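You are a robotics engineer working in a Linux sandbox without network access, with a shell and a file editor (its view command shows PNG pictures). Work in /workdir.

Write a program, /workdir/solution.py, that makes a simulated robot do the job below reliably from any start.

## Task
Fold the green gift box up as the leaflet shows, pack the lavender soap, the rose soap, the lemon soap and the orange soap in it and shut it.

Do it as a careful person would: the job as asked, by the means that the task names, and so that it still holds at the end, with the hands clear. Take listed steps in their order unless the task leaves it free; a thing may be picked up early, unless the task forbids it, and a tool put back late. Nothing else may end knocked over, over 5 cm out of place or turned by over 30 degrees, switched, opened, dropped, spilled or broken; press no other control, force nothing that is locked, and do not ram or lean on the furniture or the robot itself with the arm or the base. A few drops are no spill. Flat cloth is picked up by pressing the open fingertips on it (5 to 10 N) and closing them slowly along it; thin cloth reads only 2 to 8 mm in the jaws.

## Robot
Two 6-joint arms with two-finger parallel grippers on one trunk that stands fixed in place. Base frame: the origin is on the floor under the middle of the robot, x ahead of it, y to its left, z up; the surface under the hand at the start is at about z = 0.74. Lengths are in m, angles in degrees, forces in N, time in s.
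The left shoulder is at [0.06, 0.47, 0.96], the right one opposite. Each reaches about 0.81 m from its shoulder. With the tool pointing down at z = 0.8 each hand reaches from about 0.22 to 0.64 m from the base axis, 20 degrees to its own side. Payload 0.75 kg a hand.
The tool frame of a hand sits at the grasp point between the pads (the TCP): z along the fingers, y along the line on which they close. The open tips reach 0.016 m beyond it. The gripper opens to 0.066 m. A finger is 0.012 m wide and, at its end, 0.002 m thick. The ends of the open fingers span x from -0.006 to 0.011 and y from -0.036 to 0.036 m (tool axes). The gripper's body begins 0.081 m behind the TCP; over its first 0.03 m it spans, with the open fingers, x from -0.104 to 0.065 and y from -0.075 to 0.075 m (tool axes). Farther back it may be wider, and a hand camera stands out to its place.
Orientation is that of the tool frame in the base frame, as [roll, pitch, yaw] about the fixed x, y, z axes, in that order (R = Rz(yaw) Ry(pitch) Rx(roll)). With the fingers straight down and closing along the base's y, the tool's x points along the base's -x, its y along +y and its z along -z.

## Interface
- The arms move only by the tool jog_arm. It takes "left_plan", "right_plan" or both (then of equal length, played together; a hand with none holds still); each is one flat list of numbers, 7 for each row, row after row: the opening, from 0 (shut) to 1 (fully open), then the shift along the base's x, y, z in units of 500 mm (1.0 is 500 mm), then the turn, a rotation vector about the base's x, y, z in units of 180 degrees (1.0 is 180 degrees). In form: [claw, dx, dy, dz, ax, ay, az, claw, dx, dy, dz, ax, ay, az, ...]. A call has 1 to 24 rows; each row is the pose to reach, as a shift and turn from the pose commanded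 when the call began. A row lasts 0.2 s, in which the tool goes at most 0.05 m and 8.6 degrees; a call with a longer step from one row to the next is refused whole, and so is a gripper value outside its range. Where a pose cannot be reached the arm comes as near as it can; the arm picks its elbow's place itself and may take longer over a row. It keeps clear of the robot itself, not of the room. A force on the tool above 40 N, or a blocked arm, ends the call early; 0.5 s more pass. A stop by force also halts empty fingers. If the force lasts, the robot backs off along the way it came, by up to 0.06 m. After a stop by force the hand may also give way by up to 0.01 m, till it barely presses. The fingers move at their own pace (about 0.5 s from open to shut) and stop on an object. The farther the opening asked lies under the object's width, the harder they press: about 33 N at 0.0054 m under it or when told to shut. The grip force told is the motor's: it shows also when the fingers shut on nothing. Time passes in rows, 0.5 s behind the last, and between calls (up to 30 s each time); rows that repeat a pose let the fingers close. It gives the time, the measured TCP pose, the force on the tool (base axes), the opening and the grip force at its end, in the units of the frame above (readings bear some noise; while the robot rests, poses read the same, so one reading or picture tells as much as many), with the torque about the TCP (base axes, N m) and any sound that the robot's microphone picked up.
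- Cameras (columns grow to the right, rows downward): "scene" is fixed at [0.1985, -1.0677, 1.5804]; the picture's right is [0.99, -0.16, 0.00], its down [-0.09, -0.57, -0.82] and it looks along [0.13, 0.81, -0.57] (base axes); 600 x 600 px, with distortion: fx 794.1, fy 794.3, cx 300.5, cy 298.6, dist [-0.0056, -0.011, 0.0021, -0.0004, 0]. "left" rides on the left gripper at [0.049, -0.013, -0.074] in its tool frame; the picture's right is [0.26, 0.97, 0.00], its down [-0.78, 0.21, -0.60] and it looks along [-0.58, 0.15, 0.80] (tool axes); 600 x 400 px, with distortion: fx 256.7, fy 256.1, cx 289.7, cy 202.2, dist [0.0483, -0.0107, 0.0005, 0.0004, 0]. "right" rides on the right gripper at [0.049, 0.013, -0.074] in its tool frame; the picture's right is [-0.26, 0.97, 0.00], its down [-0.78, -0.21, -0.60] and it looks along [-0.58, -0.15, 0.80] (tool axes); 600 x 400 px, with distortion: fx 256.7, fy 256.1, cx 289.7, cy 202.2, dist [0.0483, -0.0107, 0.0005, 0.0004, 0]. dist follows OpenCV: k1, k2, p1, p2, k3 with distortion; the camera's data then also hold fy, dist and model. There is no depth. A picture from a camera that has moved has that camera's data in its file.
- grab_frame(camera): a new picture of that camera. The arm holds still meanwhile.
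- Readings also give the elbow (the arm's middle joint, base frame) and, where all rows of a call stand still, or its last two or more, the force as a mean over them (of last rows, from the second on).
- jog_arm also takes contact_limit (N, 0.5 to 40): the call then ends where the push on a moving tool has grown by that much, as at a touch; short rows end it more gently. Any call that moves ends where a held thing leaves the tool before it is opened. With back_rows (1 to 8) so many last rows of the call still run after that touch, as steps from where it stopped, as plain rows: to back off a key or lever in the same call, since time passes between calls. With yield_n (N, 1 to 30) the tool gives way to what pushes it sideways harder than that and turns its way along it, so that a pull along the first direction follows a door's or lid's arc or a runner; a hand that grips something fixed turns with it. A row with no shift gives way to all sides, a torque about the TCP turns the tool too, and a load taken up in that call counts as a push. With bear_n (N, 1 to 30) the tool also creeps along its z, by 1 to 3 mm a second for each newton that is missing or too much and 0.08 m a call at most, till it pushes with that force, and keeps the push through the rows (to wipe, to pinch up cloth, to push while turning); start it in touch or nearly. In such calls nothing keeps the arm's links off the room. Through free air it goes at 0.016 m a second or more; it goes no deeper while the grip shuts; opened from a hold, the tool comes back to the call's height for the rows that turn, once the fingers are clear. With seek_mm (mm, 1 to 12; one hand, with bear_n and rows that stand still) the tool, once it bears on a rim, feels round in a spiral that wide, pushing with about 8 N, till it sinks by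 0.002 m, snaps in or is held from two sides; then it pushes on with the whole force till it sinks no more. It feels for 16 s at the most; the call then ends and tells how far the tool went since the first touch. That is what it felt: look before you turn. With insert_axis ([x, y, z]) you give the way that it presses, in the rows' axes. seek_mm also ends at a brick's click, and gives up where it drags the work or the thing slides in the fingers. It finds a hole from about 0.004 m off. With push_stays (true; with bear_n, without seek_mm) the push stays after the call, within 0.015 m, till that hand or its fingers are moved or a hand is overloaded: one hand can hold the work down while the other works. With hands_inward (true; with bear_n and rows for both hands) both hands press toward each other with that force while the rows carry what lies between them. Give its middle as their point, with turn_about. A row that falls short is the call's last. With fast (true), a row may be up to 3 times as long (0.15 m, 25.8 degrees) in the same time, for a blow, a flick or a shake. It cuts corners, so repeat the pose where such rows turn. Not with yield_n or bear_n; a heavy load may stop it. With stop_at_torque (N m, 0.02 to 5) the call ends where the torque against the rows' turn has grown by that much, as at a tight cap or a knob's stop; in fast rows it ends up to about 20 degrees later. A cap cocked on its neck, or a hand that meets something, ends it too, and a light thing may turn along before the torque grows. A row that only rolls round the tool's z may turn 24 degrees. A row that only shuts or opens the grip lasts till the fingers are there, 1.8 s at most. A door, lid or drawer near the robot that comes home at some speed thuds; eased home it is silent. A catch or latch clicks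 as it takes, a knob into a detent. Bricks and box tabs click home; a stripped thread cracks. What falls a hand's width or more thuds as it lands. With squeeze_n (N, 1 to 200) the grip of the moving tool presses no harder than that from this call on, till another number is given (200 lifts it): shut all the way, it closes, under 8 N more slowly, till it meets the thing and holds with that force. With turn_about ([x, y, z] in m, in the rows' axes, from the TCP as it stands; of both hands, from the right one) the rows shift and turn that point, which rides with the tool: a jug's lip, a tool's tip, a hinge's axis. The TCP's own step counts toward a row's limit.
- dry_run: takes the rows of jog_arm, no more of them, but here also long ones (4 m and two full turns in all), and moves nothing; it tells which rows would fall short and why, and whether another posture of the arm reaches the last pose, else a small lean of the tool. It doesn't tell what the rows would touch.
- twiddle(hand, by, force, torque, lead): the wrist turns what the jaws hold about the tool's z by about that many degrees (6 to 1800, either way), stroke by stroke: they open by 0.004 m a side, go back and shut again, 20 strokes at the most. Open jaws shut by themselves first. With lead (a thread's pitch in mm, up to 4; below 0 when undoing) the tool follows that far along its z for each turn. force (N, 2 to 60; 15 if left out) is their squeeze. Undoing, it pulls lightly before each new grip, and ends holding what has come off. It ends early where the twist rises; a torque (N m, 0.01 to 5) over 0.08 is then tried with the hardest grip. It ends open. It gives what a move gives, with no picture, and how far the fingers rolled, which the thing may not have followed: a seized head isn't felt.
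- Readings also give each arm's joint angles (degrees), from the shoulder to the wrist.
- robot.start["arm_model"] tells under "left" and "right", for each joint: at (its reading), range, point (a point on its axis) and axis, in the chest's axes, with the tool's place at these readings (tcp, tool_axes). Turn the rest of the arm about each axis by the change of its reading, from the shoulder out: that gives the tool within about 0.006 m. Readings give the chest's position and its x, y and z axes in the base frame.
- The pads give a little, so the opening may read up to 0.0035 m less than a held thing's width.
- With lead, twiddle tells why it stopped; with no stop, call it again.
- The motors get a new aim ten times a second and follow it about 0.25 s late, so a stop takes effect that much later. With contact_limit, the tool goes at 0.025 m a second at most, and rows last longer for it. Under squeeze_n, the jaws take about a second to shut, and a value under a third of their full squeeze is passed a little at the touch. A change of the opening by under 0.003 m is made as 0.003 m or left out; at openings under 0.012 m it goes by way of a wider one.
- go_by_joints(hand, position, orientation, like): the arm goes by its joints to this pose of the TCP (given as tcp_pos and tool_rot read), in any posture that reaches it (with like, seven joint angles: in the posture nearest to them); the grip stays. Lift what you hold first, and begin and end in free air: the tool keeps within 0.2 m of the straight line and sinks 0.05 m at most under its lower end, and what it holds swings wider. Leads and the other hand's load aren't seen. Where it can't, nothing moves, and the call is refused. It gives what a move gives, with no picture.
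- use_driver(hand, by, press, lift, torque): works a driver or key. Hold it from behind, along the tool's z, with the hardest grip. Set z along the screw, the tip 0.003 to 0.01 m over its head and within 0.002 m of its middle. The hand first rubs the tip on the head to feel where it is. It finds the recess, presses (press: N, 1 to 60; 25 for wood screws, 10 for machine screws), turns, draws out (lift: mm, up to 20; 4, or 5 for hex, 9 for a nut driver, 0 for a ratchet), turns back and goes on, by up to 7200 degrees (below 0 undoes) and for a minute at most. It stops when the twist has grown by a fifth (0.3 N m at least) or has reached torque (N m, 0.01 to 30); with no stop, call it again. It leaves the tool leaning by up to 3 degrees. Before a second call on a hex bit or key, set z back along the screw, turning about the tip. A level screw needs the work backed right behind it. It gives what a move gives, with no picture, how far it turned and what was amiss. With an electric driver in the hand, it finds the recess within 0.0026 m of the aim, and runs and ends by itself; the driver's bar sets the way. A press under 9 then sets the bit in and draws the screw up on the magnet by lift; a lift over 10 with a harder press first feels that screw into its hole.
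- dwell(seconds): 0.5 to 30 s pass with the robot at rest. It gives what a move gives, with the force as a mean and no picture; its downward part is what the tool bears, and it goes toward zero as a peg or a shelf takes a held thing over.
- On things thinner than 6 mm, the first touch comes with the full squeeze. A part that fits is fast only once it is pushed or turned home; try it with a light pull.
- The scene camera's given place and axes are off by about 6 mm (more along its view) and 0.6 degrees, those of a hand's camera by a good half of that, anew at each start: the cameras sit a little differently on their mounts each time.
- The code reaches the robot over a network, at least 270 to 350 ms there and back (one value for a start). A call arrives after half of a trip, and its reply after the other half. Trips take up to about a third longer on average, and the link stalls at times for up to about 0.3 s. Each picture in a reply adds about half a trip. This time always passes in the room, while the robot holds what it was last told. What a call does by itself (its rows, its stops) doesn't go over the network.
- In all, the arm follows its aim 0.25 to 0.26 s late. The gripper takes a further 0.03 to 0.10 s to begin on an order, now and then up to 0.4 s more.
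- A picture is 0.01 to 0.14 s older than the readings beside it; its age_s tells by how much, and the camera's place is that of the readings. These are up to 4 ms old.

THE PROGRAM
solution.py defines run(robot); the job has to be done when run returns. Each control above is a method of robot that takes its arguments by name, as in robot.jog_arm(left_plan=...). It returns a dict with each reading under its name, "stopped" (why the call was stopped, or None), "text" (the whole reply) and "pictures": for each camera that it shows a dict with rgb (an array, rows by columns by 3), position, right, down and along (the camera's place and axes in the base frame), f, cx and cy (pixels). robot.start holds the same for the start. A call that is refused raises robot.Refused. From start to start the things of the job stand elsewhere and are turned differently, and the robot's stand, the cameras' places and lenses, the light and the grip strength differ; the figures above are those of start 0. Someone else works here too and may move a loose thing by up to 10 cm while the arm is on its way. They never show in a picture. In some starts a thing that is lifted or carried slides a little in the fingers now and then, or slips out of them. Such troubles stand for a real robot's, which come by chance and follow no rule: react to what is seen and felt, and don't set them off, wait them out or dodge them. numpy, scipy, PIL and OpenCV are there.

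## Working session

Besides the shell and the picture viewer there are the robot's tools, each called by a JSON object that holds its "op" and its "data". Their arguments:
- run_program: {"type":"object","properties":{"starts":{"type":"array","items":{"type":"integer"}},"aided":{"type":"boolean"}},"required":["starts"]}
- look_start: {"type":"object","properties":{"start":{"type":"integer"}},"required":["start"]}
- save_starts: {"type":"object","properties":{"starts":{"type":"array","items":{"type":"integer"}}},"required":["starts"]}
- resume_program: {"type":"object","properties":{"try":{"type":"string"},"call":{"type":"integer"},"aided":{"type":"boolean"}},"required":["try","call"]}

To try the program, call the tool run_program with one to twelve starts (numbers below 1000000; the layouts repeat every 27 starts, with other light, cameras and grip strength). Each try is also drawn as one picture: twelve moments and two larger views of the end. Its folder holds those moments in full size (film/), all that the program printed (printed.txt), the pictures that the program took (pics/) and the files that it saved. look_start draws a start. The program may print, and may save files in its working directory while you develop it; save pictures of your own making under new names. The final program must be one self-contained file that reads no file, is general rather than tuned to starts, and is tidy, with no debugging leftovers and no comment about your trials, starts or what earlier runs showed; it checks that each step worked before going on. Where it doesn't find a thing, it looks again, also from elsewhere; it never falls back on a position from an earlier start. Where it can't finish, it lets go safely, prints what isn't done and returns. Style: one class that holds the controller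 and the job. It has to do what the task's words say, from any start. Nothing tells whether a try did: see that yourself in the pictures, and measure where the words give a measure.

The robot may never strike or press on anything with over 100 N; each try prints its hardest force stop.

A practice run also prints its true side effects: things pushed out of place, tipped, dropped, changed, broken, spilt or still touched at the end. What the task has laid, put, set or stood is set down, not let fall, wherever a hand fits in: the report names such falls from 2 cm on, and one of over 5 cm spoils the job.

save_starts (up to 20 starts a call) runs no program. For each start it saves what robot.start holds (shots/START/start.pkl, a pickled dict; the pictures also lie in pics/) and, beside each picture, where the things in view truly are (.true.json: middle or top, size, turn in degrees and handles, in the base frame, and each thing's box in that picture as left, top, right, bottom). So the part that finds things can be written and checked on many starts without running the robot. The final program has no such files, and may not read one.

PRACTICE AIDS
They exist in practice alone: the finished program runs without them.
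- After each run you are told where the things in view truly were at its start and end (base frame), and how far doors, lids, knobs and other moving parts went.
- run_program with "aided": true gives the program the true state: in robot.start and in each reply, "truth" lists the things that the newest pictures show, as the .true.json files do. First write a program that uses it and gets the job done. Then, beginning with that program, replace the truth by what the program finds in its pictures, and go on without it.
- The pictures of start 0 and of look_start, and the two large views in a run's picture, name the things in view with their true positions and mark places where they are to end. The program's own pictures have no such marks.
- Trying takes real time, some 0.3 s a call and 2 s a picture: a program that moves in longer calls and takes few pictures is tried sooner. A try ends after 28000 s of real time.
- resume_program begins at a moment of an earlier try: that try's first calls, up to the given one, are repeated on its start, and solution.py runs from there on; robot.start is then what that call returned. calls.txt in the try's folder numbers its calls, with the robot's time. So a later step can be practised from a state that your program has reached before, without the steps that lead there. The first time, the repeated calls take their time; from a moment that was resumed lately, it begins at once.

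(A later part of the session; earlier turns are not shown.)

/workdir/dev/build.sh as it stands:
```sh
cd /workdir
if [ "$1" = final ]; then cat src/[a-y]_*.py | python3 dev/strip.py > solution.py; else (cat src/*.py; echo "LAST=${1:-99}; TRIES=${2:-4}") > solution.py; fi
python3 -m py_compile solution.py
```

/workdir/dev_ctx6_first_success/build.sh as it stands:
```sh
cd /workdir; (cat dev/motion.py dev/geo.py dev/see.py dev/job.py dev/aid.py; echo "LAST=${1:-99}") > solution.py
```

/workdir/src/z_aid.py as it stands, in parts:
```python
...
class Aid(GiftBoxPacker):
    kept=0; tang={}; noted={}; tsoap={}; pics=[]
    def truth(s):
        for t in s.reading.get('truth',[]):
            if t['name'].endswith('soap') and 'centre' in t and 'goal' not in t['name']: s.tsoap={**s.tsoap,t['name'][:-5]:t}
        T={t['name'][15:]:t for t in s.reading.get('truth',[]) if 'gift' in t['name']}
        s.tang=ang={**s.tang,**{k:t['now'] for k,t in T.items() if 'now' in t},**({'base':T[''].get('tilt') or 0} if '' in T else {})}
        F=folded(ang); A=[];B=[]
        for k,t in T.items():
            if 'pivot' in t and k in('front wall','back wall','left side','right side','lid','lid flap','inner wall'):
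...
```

```bash
cd /workdir; cat src/d_hands.py
```

```text
    # ---------------------------------------------------------------- the hands at the table

    def place(self, point, heading, side=0, back=0, opening=0, finger=0):
        """The pose that puts the end of a finger on a point, with the hand leaning sideways and back."""
        frame = yawed(heading) @ DOWN @ rot([np.radians(side), 0, 0]) @ rot([0, -np.radians(back), 0])
        return point + 4.5 * abs(sin(back)) * UP - frame @ [3.5, finger * opening / 2, 16], frame, opening

    def pose(self, point, heading, *lean, **grip):
        """The same in the box's frame."""
        return self.place(self.world(point), self.box[2] + heading, *lean, **grip)

    def natural(self, hand, point):
        """A pose for the shut fingertips that leans toward the hand's shoulder as far as the reach asks."""
        way = (point - SHOULDER[hand])[:2]
        return self.place(point, bearing(way), 0, np.degrees(np.arcsin(np.clip((np.linalg.norm(way) - 558) / 216, sin(10), 0.8))))

    def shifted(self, pose, height):
        return (pose[0] + height * UP, *pose[1:])

    def above(self, hand, pose, height=110):
        """The way up from where a hand is and over to above a pose."""
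        return [self.shifted(end, max(TABLE + height - end[0][2], 0)) for end in (self.target(hand), pose)]

    def lookout(self, hand, spots=LOOKOUTS[0]):
        x, y, height, heading, back = spots[hand]
        return self.place(np.array([x, y, TABLE + height]), heading, 0, back, OPEN)

    def rest(self, spots=LOOKOUTS[0]):
        self.move({hand: self.above(hand, self.lookout(hand, spots), 130) for hand in HANDS}, 40)

    def home(self):
        for hand in HANDS:
            self.anchor(hand, self.lookout(hand))

    def make_way(self, hand):
        """Takes the other hand out of a hand's way."""
        self.rest({hand: LOOKOUTS[0][hand], OTHER[hand]: (320, SHOULDER[OTHER[hand]][1] * 0.7, 210, 0, -10)})

    def survey(self, guesses=(), soaps=()):
        """Looks down on the table, also from elsewhere, until the box and the soaps asked for are found."""
        found = False
        for spots in LOOKOUTS:
            self.rest(spots)
            views = [self.grab(hand) for hand in HANDS]
            if not found:
                found = self.box.any() and self.explain(views, guesses, 12, 0.06)
            if not found:
                self.search(views)
                found = self.explain(views, guesses, 20, 0.1 if spots is LOOKOUTS[0] else 0.2)
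            if any(name not in self.soaps for name in soaps):
                views.insert(0, self.grab("scene"))
            self.views = views + self.views[:10]
            for view in views:
                self.soaps.update(self.soaps_in(view))
            self.note(survey=found)
            if found and all(name in self.soaps for name in soaps):
                if spots is not LOOKOUTS[0]:
                    self.rest()
                return
        raise RuntimeError("a soap is not to be seen" if found else "the box is not to be seen")

    def recover(self):
        """Puts down or lets go of what the hands hold, and takes them clear."""
        def attempt(action, *arguments, **options):
            try:
                action(*arguments, **options)
            except RuntimeError as trouble:
                print(f"While letting go: {trouble}")
        if self.carried is not None and self.width("right") > 12:
            attempt(self.go, "left", *self.above("left", self.lookout("left")), pace=30)
            attempt(self.put_down, self.carried, 74)
        self.carried = None
        for hand in HANDS:
            tcp, frame, opening = self.tool(hand)
            opening = OPEN if self.width(hand) > 1.5 else opening
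            attempt(self.go, hand, (tcp, frame, opening), force=np.zeros(3), squeeze_n=200)
            attempt(self.go, hand, (tcp - 45 * frame[:, 2], frame, opening))
        for hand in HANDS:
            attempt(self.go, hand, self.above(hand, self.target(hand), 170)[0], pace=20)
        attempt(self.home)

    def bear(self, force, *hands):
        self.move({}, forces=dict.fromkeys(hands, -force * UP))

    def press(self, poses, force, height=3):
        """Sets fingertips down on something of a known height, and presses on it."""
        self.move({hand: self.above(hand, pose) + [self.shifted(pose, 25)] for hand, pose in poses.items()}, 30)
        self.move({hand: [pose] for hand, pose in poses.items()}, 7)
        self.bear(force, *poses)
        for hand in poses:
            self.feel(hand, height)

    def release(self, *hands):
        poses = {hand: self.tool(hand) for hand in hands}
        self.move({hand: [pose] for hand, pose in poses.items()}, forces=dict.fromkeys(hands, np.zeros(3)))
        self.move({hand: [self.shifted(pose, by) for by in (3, 12, 40)] for hand, pose in poses.items()}, 10)

    def hold(self, hand, spot, lean, force):
        """Pins the box under a hand's shut fingertips."""
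        self.press({hand: self.pose((*spot, 3), *lean)}, force)

    def draw(self, hand, goal):
        """Draws the box to a place under the fingertips that pin it."""
        force, start, shift, (tcp, frame, _) = self.force[hand], self.tip(hand)[:2], goal - self.box[:2], self.target(hand)
        if np.linalg.norm(shift) > 6:
            self.go(hand, (tcp + [*shift, 0], frame, 0), force=np.array([*(3 * shift / np.linalg.norm(shift)), -12]))
            self.move({}, forces={hand: force})
            self.box[:2] += self.tip(hand)[:2] - start

    def slide(self, goal, spots):
        """Slides the box to a pose under fingertips pressed on the given spots."""
        self.press({hand: self.natural(hand, self.world((*spot, 3))) for hand, spot in spots.items()}, 12 if len(spots) == 1 else 8)
        count = int(np.abs((goal - self.box) * [1, 1, 3]).max() / 12) + 1
        boxes = np.linspace(self.box, goal, count + 1)[1:]
        self.move({hand: [self.natural(hand, self.world((*spot, 3), box)) for box in boxes] for hand, spot in spots.items()})
        self.box[:] = goal
        self.release(*spots)

    def slide_toward(self, goal, slack):
        """Slides the box under one hand; when it is near enough to a pose, two hands turn it."""
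        miss = goal - self.box
        turning = abs(miss[2]) > slack[2] and self.angles["base"] < 15
        unturned = np.array([min(goal[0], self.box[0]) if turning and abs(miss[2]) > 15 else goal[0], goal[1], self.box[2]])
        if np.linalg.norm(unturned - self.box) > 70 or not turning:
            spot = (0, 205 if self.angles["base"] > 15 else 25)
            y = self.world((*spot, 0))[1]
            unturned[1] = unturned[1] if y > -50 else min(unturned[1], self.box[1] - y)
            self.slide(unturned, {"left" if y > -50 else "right": spot})
        else:
            spots = (160, -150) if self.angles["front wall"] < 10 else (200, -25)
            self.slide(goal + 0.2 * miss * UP, {hand: (np.clip(300 - self.world((0, v, 0))[0], 0, 65), v) for hand, v in zip(HANDS, spots)})

    def on_front(self, hand, z, opening=0, lie=None):
        """The pose with the fingertips on either side of the tray's front wall. The tray lies as it does, or at the
        given x, y and yaw and rocked back by so much."""
        *box, rock = (*self.box, self.angles["base"]) if lie is None else lie
        tcp, frame, _ = self.place(self.world((0, -72.5, z), box), box[2], 0, 20 * (hand == "right"))
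        hinge, turn = self.world((0, 76.5, 1.5), box), rot(-np.radians(rock) * yawed(box[2])[:, 0])
        return hinge + turn @ (tcp - hinge), turn @ frame, opening

    def grasp(self, hand):
        """Takes the tray by its front wall."""
        self.make_way(hand)
        self.go(hand, *self.above(hand, self.on_front(hand, 90, OPEN), 110), self.on_front(hand, 75, OPEN), pace=30)
        self.look(hand)
        self.go(hand, self.on_front(hand, 60, 40), self.on_front(hand, 22, 40), pace=12)
        self.go(hand, self.on_front(hand, 22), squeeze_n=200)
        self.note(("grip", round(self.width(hand), 1)), hand)
        if not 4 < self.width(hand) < 14:
            raise RuntimeError("the front wall is not between the fingers")

    def steer(self, hand, goal, rock):
        """Takes the tray that a hand holds toward a pose, rocked back by so much, as far as the hand reaches."""
        lies = list(np.linspace((*self.box, self.angles["base"]), (*goal, rock), 13))
        while len(lies) > 1 and not self.reaches(hand, self.on_front(hand, 22, 0, lies[-1])):
            lies.pop()
        self.go(hand, *(self.on_front(hand, 22, 0, lie) for lie in lies), pace=15, force=0 * UP)
        self.box[:], self.angles["base"] = lies[-1][:3], lies[-1][3]

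    def let_go(self, hand):
        self.go(hand, self.on_front(hand, 22, 40))
        self.go(hand, self.on_front(hand, 75, 40), pace=15)
        self.go(hand, self.shifted(self.target(hand), 25), pace=15)

    def carry(self, hand, goal, rock):
        """Takes the tray toward a pose by its front wall. Rocked back it suits the left hand, and flat the right one."""
        meanwhile = (max if hand == "left" else min)(self.angles["base"], rock)
        self.grasp(hand)
        self.steer(hand, self.box, meanwhile)
        self.steer(hand, goal, meanwhile)
        if self.reaches(hand, self.on_front(hand, 22, 0, (*self.box, rock))):
            self.steer(hand, self.box, rock)
        self.let_go(hand)

    def lies_at(self, goal, slack, rock=0):
        return (np.abs(goal - self.box) < slack).all() and abs(self.angles["base"] - rock) < 20

    def bring(self, goal, slack, rock=0):
        """Clears the room, and brings the box to within some slack of a pose, rocked back by so much."""
        for _ in range(7):
            self.clear_room()
            if self.lies_at(goal, slack, rock):
                return
            hands = [hand for hand in HANDS if self.locked and self.reaches(hand, self.on_front(hand, 75))]
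            if hands:
                self.carry(min(hands, key=lambda hand: self.stretch(hand, self.on_front(hand, 22, 0, (*goal, rock)))), goal, rock)
            else:
                self.slide_toward(goal, slack)
            self.survey(BACK_GUESSES[:2] if self.angles["back wall"] > 20 else ())
        raise RuntimeError("the box does not come to its place")

    # ---------------------------------------------------------------- the soaps

    def on_soap(self, soap, height, opening=0):
        """The pose whose fingertips are on either side of a soap, at a height."""
        return self.place(np.array([*soap[:2], TABLE + height]), soap[2], opening=opening)

    def footprint(self, soap, fingers=False):
        points = [(u, v, 0) for u in range(-30, 31, 12) for v in (-20, -7, 7, 20)] + fingers * [(0, 38, 0), (0, -38, 0)]
        return self.world(points, soap)

    def in_reach(self, soap):
        return self.reaches("right", self.on_soap(soap, 6))

    def is_aside(self, soap):
        return self.footprint(soap)[:, 1].max() < -300 and self.in_reach(soap)

    def free_spot(self, name):
        """A bare place for a soap, clear of the folding and of the other soaps."""
        others = [soap for other, soap in self.soaps.items() if other != name]
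        for yaw, y, x in itertools.product((0, 45, -45, 90), (-350, -365, -335, -380, -395), range(300, 620, 10)):
            spot = np.array([x, y, yaw], float)
            room = self.footprint(spot, True)
            gaps = [min(cdist(room, self.footprint(soap)).min(), cdist(room[:-2], self.footprint(soap, True)).min()) for soap in others]
            if (min(gaps, default=99) > 16 and self.is_aside(spot)
                    and np.mean(sum(self.sample(view, view["bare"], room) for view in self.views) > 0) > 0.95):
                return spot
        raise RuntimeError(f"there is no room for the {name} soap")

    def is_inside(self, soap):
        return bool(self.locked) and (np.abs(self.local((*soap[:2], 0))[:2]) < (86, 76)).all()

    def is_packed(self, name):
        soap = self.soaps.get(name)
        return soap is not None and self.is_inside(soap) and (np.abs(self.local((*soap[:2], 0))[:2] - SOAPS[name][1]) < 9).all()

    def elbow_room(self, name):
        """The least shift of a soap that leaves room for the fingers beside the other soaps and the tray."""
        others = np.vstack([self.footprint(soap) for other, soap in self.soaps.items() if other != name] + [1e4 * UP])
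        for shift in sorted(np.mgrid[-80:81:16, -80:81:16].reshape(2, -1).T, key=np.linalg.norm):
            soap = self.soaps[name] + [*shift, 0]
            fingers = self.footprint(soap, True)[-2:] * 0.9 + 0.1 * self.world((0, 0, 0), soap)
            if (self.in_reach(soap) and cdist(fingers, others).min() > 8
                    and not (self.locked and (np.abs(self.local(self.footprint(soap, True))[:, :2]) < (100, 92)).all(1).any())):
                return 1.4 * shift
        raise RuntimeError(f"the {name} soap is hemmed in")

    def drag(self, hand, soap, shift, floor=0):
        """Draws a soap along under a fingertip."""
        poses = [self.natural(hand, np.array([*point, TABLE + floor + 18])) for point in np.linspace(soap[:2], soap[:2] + shift, 6)]
        self.press({hand: poses[0]}, 6, floor + 18)
        self.go(hand, *poses[1:], pace=12)
        self.release(hand)
        soap[:2] += shift

    def approach(self, name):
        """Looks at a soap from near by, wherever it now is. One that the right hand cannot take as it lies is drawn to
        where it can, unless it is in the tray."""
        for _ in range(7):
            if name not in self.soaps:
                self.survey(soaps=[name])
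            thought = self.soaps.pop(name)
            hand = "right" if np.linalg.norm((thought - SHOULDER["right"])[:2]) < 690 or thought[1] < 15 else "left"
            if np.linalg.norm(self.target(OTHER[hand])[0][:2] - thought[:2]) < 300:
                self.make_way(hand)
            way = (thought - SHOULDER[hand])[:2]
            beyond = way * max(1 - 585 / np.linalg.norm(way), 0)
            hover = self.on_soap((*(thought[:2] - beyond), bearing(way) if np.linalg.norm(beyond) > 6 else thought[2]), 80, OPEN)
            self.go(hand, *self.above(hand, hover, 96), pace=40)
            self.soaps.update(self.soaps_in(self.grab(hand)))
            self.note(soap=name)
            soap = self.soaps.get(name)
            if soap is None or np.linalg.norm(soap[:2] - thought[:2]) > 20:
                continue
            if self.is_inside(soap):
                return
            if hand == "left":
                self.drag(hand, soap, (min(soap[0], 510), -25) - soap[:2])
            elif not self.in_reach(soap):
                self.drag(hand, soap, -way * (1 - 560 / np.linalg.norm(way)))
            elif self.elbow_room(name).any():
                self.drag(hand, soap, self.elbow_room(name))
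            else:
                soap[2] = thought[2] + (soap[2] - thought[2] + 90) % 180 - 90
                return
        raise RuntimeError(f"the {name} soap cannot be got at")

    def pick_up(self, name):
        soap = self.soaps.pop(name)
        self.go("right", self.on_soap(soap, 40, 62), pace=25)
        self.go("right", self.on_soap(soap, 6, 62), pace=12)
        self.go("right", self.on_soap(soap, 6), squeeze_n=15)
        self.note(("soap", round(self.width("right"), 1)), "right")
        if not 34 < self.width("right") < 46:
            raise RuntimeError(f"the {name} soap is not between the fingers")
        self.carried = soap
        self.go("right", self.on_soap(soap, 40), pace=15)

    def put_down(self, spot, height, floor=0):
        """Carries the soap over to a spot at a height, sets it down and lets go."""
        self.go("right", *self.above("right", self.on_soap(spot, height), height + 16), pace=30)
        if self.width("right") < 12:
            raise RuntimeError("the soap has slipped out")
        self.go("right", self.on_soap(spot, floor + 5), pace=10)
        self.go("right", self.on_soap(spot, floor + 5, 47), squeeze_n=200)
        self.carried = None
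        self.go("right", self.on_soap(spot, 30, 47), self.on_soap(spot, 85, 47), pace=15)

    def in_the_way(self):
        return [name for name, soap in self.soaps.items() if not (self.is_aside(soap) or self.is_inside(soap))]

    def clear_room(self):
        """Lays aside the soaps that are in the way of the folding."""
        for _ in range(10):
            if len(self.soaps) < len(SOAPS):
                self.survey(soaps=SOAPS)
            if not self.in_the_way():
                return
            name = min(self.in_the_way(), key=lambda name: self.soaps[name][1])
            self.approach(name)
            if name in self.in_the_way():
                spot = self.free_spot(name)
                self.pick_up(name)
                self.put_down(spot, 40)
                self.soaps[name] = spot
            if not self.in_the_way():
                self.survey(soaps=SOAPS)
        raise RuntimeError("the soaps do not stay aside")

    def look_inside(self):
        """Sees where the soaps lie in the tray; one that is not seen there has to be found again."""
        self.go("right", *self.above("right", self.pose((-40, 10, 130), 0, opening=OPEN), 100), pace=30)
        view = self.grab("right")
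        self.explain([view], (), 4, 0.25)
        self.soaps = {name: soap for name, soap in self.soaps.items() if not self.is_inside(soap)}
        self.soaps.update(self.soaps_in(view, 3))
        self.note(survey=True)

    def pack(self, name):
        """Puts a soap in its place in the tray, or draws it there if it lies elsewhere in it."""
        if not self.lies_at(*PACKING):
            self.bring(*PACKING)
        self.approach(name)
        if self.is_packed(name):
            return
        if self.is_inside(self.soaps[name]):
            self.drag("right", self.soaps[name], (self.world((*SOAPS[name][1], 0)) - self.soaps[name])[:2], 3)
        else:
            self.pick_up(name)
            self.go("right", self.pose((0, -150, 45), 0), self.pose((0, -125, 80), 0), pace=30)
            self.look("right", moved=4)
            self.put_down(np.array([*self.world((*SOAPS[name][1], 0))[:2], self.box[2]]), 70, 3)
        self.look_inside()

    def pack_soaps(self):
        for name in SOAPS:
            if not self.is_packed(name):
                self.pack(name)
```

```bash
cd /workdir; sed -i 's/kept=0; tang={}/kept=0; flush=False; tang={}/' src/z_aid.py; sh dev/build.sh 8 8; cat dev/s.sh; cat dev/strip.py
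```

```text
# s.sh RUN [pattern] [cols]: key lines of all starts
cd /workdir; for d in runs/$1*; do echo "#### $d"; grep -E "${2:-^(BAD|Trying|RECOVER|FAILED|While|Looking|ALL|Traceback|== saved|.*Error|.*HEARD)}" $d/log.txt | cut -c1-${3:-170}; done
import sys,re
out=[l for l in sys.stdin.read().split('\n') if not re.match(r'\s*self\.(note|snap)\(',l)]
t='\n'.join(out)
assert 'self.note' not in t and 'self.snap' not in t
sys.stdout.write(t.rstrip('\n')+'\n')
```

{"op": "resume_program", "data": {"try": "063_start1", "call": 222, "aided": true}}

```text
start 1: the program ran to its end; ended at 671 s after 73 calls; force stops 0; side effects: none; picture: runs/064_start1/film.png
truly, at the start (base frame, m): green gift box middle [0.327, 0.172, 0.741], turned 20.0 degrees; lavender soap middle [0.333, -0.214, 0.749], turned 130.0 degrees; green gift box inside top [0.327, 0.174, 0.743], turned 20.0 degrees; rose soap middle [0.499, -0.278, 0.749], turned 152.0 degrees; lemon soap middle [0.481, -0.097, 0.749], turned -103.0 degrees; orange soap middle [0.588, -0.169, 0.749], turned -87.0 degrees; green gift box front wall middle [0.362, 0.078, 0.741], turned to -0.0 degrees (shut 90.0, open 0.0); green gift box left side middle [0.223, 0.134, 0.741], turned to 0.0 degrees (shut 90.0, open 0.0); green gift box wall top middle [0.372, 0.052, 0.741], turned to -0.0 degrees (shut 90.0, open 0.0); green gift box left front ear middle [0.259, 0.038, 0.741], turned to -0.0 degrees (shut 90.0, open 0.0); green gift box inner wall middle [0.381, 0.027, 0.741], turned to -0.0 degrees (shut 90.0, open 0.0); green gift box back wall middle [0.292, 0.267, 0.741], turned to -0.0 degrees (shut 90.0, open 0.0); green gift box right side middle [0.431, 0.211, 0.741], turned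 to 0.0 degrees (shut 90.0, open 0.0); green gift box right front ear middle [0.466, 0.115, 0.741], turned to -0.0 degrees (shut 90.0, open 0.0); green gift box left back ear middle [0.189, 0.228, 0.741], turned to 0.0 degrees (shut 90.0, open 0.0); green gift box right back ear middle [0.396, 0.305, 0.741], turned to 0.0 degrees (shut 90.0, open 0.0)
truly, at the end (base frame, m): green gift box middle [0.405, 0.003, 0.742], turned 13.0 degrees; lavender soap middle [0.387, -0.345, 0.749], turned -180.0 degrees; green gift box inside top [0.404, 0.005, 0.743], turned 13.0 degrees; rose soap middle [0.305, -0.346, 0.749], turned -180.0 degrees; lemon soap middle [0.546, -0.342, 0.749], turned 180.0 degrees; orange soap middle [0.464, -0.343, 0.749], turned 0.0 degrees; green gift box wall top middle [0.421, -0.069, 0.789], turned to 93.1 degrees (shut 90.0, open 0.0); green gift box left front ear middle [0.365, -0.081, 0.766], turned to 89.6 degrees (shut 90.0, open 0.0); green gift box lid flap middle [0.342, 0.283, 0.742], turned to 0.0 degrees (shut 90.0, open 0.0); green gift box lid middle [0.362, 0.195, 0.741], turned to 0.0 degrees (shut 90.0, open 0.0); green gift box front wall middle [0.422, -0.072, 0.766], turned to 89.4 degrees (shut 90.0, open 0.0); green gift box inner wall middle [0.42, -0.065, 0.765], turned to 86.1 degrees (shut 90.0, open 0.0); green gift box left lid wing middle [0.263, 0.176, 0.742], turned to 0.0 degrees (shut 90.0, open 0.0); green gift box left side middle [0.32, -0.016, 0.766], turned to 89.9 degrees (shut 90.0, open 0.0); green gift box right lid wing middle [0.459, 0.219, 0.742], turned to 0.1 degrees (shut 90.0, open 0.0); green gift box left back ear middle [0.33, 0.063, 0.765], turned to 85.9 degrees (shut 90.0, open 0.0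)
truly, parts that move: green gift box front wall turns from 90 (shut) to 0 (open) degrees: -0 at the start, -0 to 93.1 on the way, 89.4 at the end; green gift box left side turns from 90 (shut) to 0 (open) degrees: 0 at the start, 0 to 135.2 on the way, 89.9 at the end; green gift box wall top turns from 90 (shut) to 0 (open) degrees: -0 at the start, -0 to 94.2 on the way, 93.1 at the end; green gift box left front ear turns from 90 (shut) to 0 (open) degrees: -0 at the start, -1.7 to 140.9 on the way, 89.6 at the end; green gift box inner wall turns from 90 (shut) to 0 (open) degrees: -0 at the start, -0 to 111.5 on the way, 86.1 at the end; green gift box back wall turns from 90 (shut) to 0 (open) degrees: -0 at the start, -0.9 to 0.9 on the way, -0 at the end; green gift box right side turns from 90 (shut) to 0 (open) degrees: 0 at the start, 0 to 138.6 on the way, 90.4 at the end; green gift box right front ear turns from 90 (shut) to 0 (open) degrees: -0 at the start, -8.5 to 144.9 on the way, 89.6 at the end
```

```bash
cd /workdir; cut -c1-170 runs/064_start1/log.txt
```

```text
== 6 fold the front wall up
LOOK 23 r 395,9,11 err -3,-7,-1 mis .02 ls=82/81 lfe=84/84 lbe=89/88 rs=84/83 rfe=86/86 rbe=89/89 
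LOOK 24 l 396,9,11 err -2,-7,-1 mis .02 ls=82/81 lfe=82/84 lbe=89/88 rs=84/83 rfe=86/86 rbe=89/89 
   ('grip',2.0) L -90,-21,28 lag -2,0,-1 d 1,7,1 lbe=88 ls=89 
   tipped L -89,-20,59 lag -2,0,-1 d -1,5,0 ls=82 b=9 
   under R 87,3 lag 5,-5,2 d -2,4,0  
   under R 79,3 lag 4,-5,2 d 1,9,1 fw=6 wt=3 b=0 iw=2 
   up R -2,38 lag 3,-8,-2 d 1,9,1 fw=91 rfe=91 lfe=91 
   creased R -40,63 lag 3,-1,4 d 1,9,1 fw=93 wt=54 rfe=113 iw=14 lfe=107 
LOOK 25 lr 400,-7,12 err -2,-7,-1 mis .02/.07/.02/.16 fw=52/52 wt=29/32 iw=5/1 ls=82/81 lfe=83/84 lbe=89/88 rs=82/82 rfe=86/86 rbe=90/89 
== saved 7 t 588.0 real 93
== 7 fold the inner wall down
LOOK 26 r 398,-7,11 err -4,-7,-1 mis .06 fw=52/52 wt=29/32 iw=4/1 ls=82/81 lfe=83/84 lbe=89/88 rs=83/82 rfe=86/86 rbe=90/88 
LOOK 27 l 399,-7,11 err -3,-7,-1 mis .07 fw=51/52 wt=29/32 iw=5/1 ls=86/81 lfe=82/84 lbe=89/88 rs=83/82 rfe=84/86 rbe=90/88 
   closed L -2,19,31 lag 1,2,-3 d 4,6,1 rbe=83 rs=92 lbe=84 ls=92 fw=52 wt=32 rfe=89 iw=1 lfe=89 
   (43.2,0.5) R -40,28 lag 1,3,5 d 4,6,1 rbe=85 fw=90 wt=72 iw=55 
   (37.2,1.5) R -32,19 lag 1,-1,2 d 4,6,1 lbe=86 wt=74 iw=67 
   (28.0,3.5) R -25,19 lag 2,-2,5 d 5,7,1 wt=77 iw=76 
   STOP row 1 (right hand): the held thing left the tool; the commanded  F ['0,0,3', '-4,-6,1']
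   (22.0,3.5) R -19,14 lag 3,-2,1 d 5,7,2 rbe=88 iw=86 
   (15.8,2.6) R -15,15 lag 3,-1,2 d 6,7,2 wt=71 iw=101 
   (8.5,16.2) R -10,15 lag 2,1,1 d 6,8,2 wt=68 iw=112 
   (8.5,16.8) R 40,-81,16 lag 2,1,4 d 6,8,2  
LOOK 28 l 402,-7,12 err -1,-9,-1 mis .02 fw=90/90 wt=68/70 iw=112/110 ls=91/91 lfe=82/90 lbe=89/86 rs=89/91 rfe=84/90 rbe=90/88 
   over L -68,-75,64 lag -2,3,-3 d 3,9,1  
   pressed L -68,-76,53 lag -2,2,-2 d 3,9,1 wt=76 iw=104 
      HEARD jog_arm {'heard': 'click, click'}
   (15.8,0.3) L -69,-75,51 lag -3,3,-4 d 3,9,1 ls=90 wt=87 iw=93 
   leftit L -69,-75,51 lag -2,4,-5 d 4,9,1 wt=94 iw=86 
   leant R 54,-53,48 lag 2,1,0 d 3,9,1  
   home -3,2,-2 [0.2, -0.3, 0.7, -0.1, -0.2, 0.4] 0,-2,-3 [-0.0, -0.4, 1.2, -0.3, -1.0, -0.2]
LOOK 29 lr 404,-4,12 err -1,-7,-1 mis .02/.12/.02/.15/.15 fw=88/89 wt=90/93 iw=90/86 ls=90/90 lfe=85/90 lbe=87/86 rs=91/90 rfe=85/90 rbe=89/88 
== saved 8 t 671.2 real 206
ALL DONE
```

```bash
cd /workdir; sh dev/build.sh 99 8
```

```text
(no output)
```

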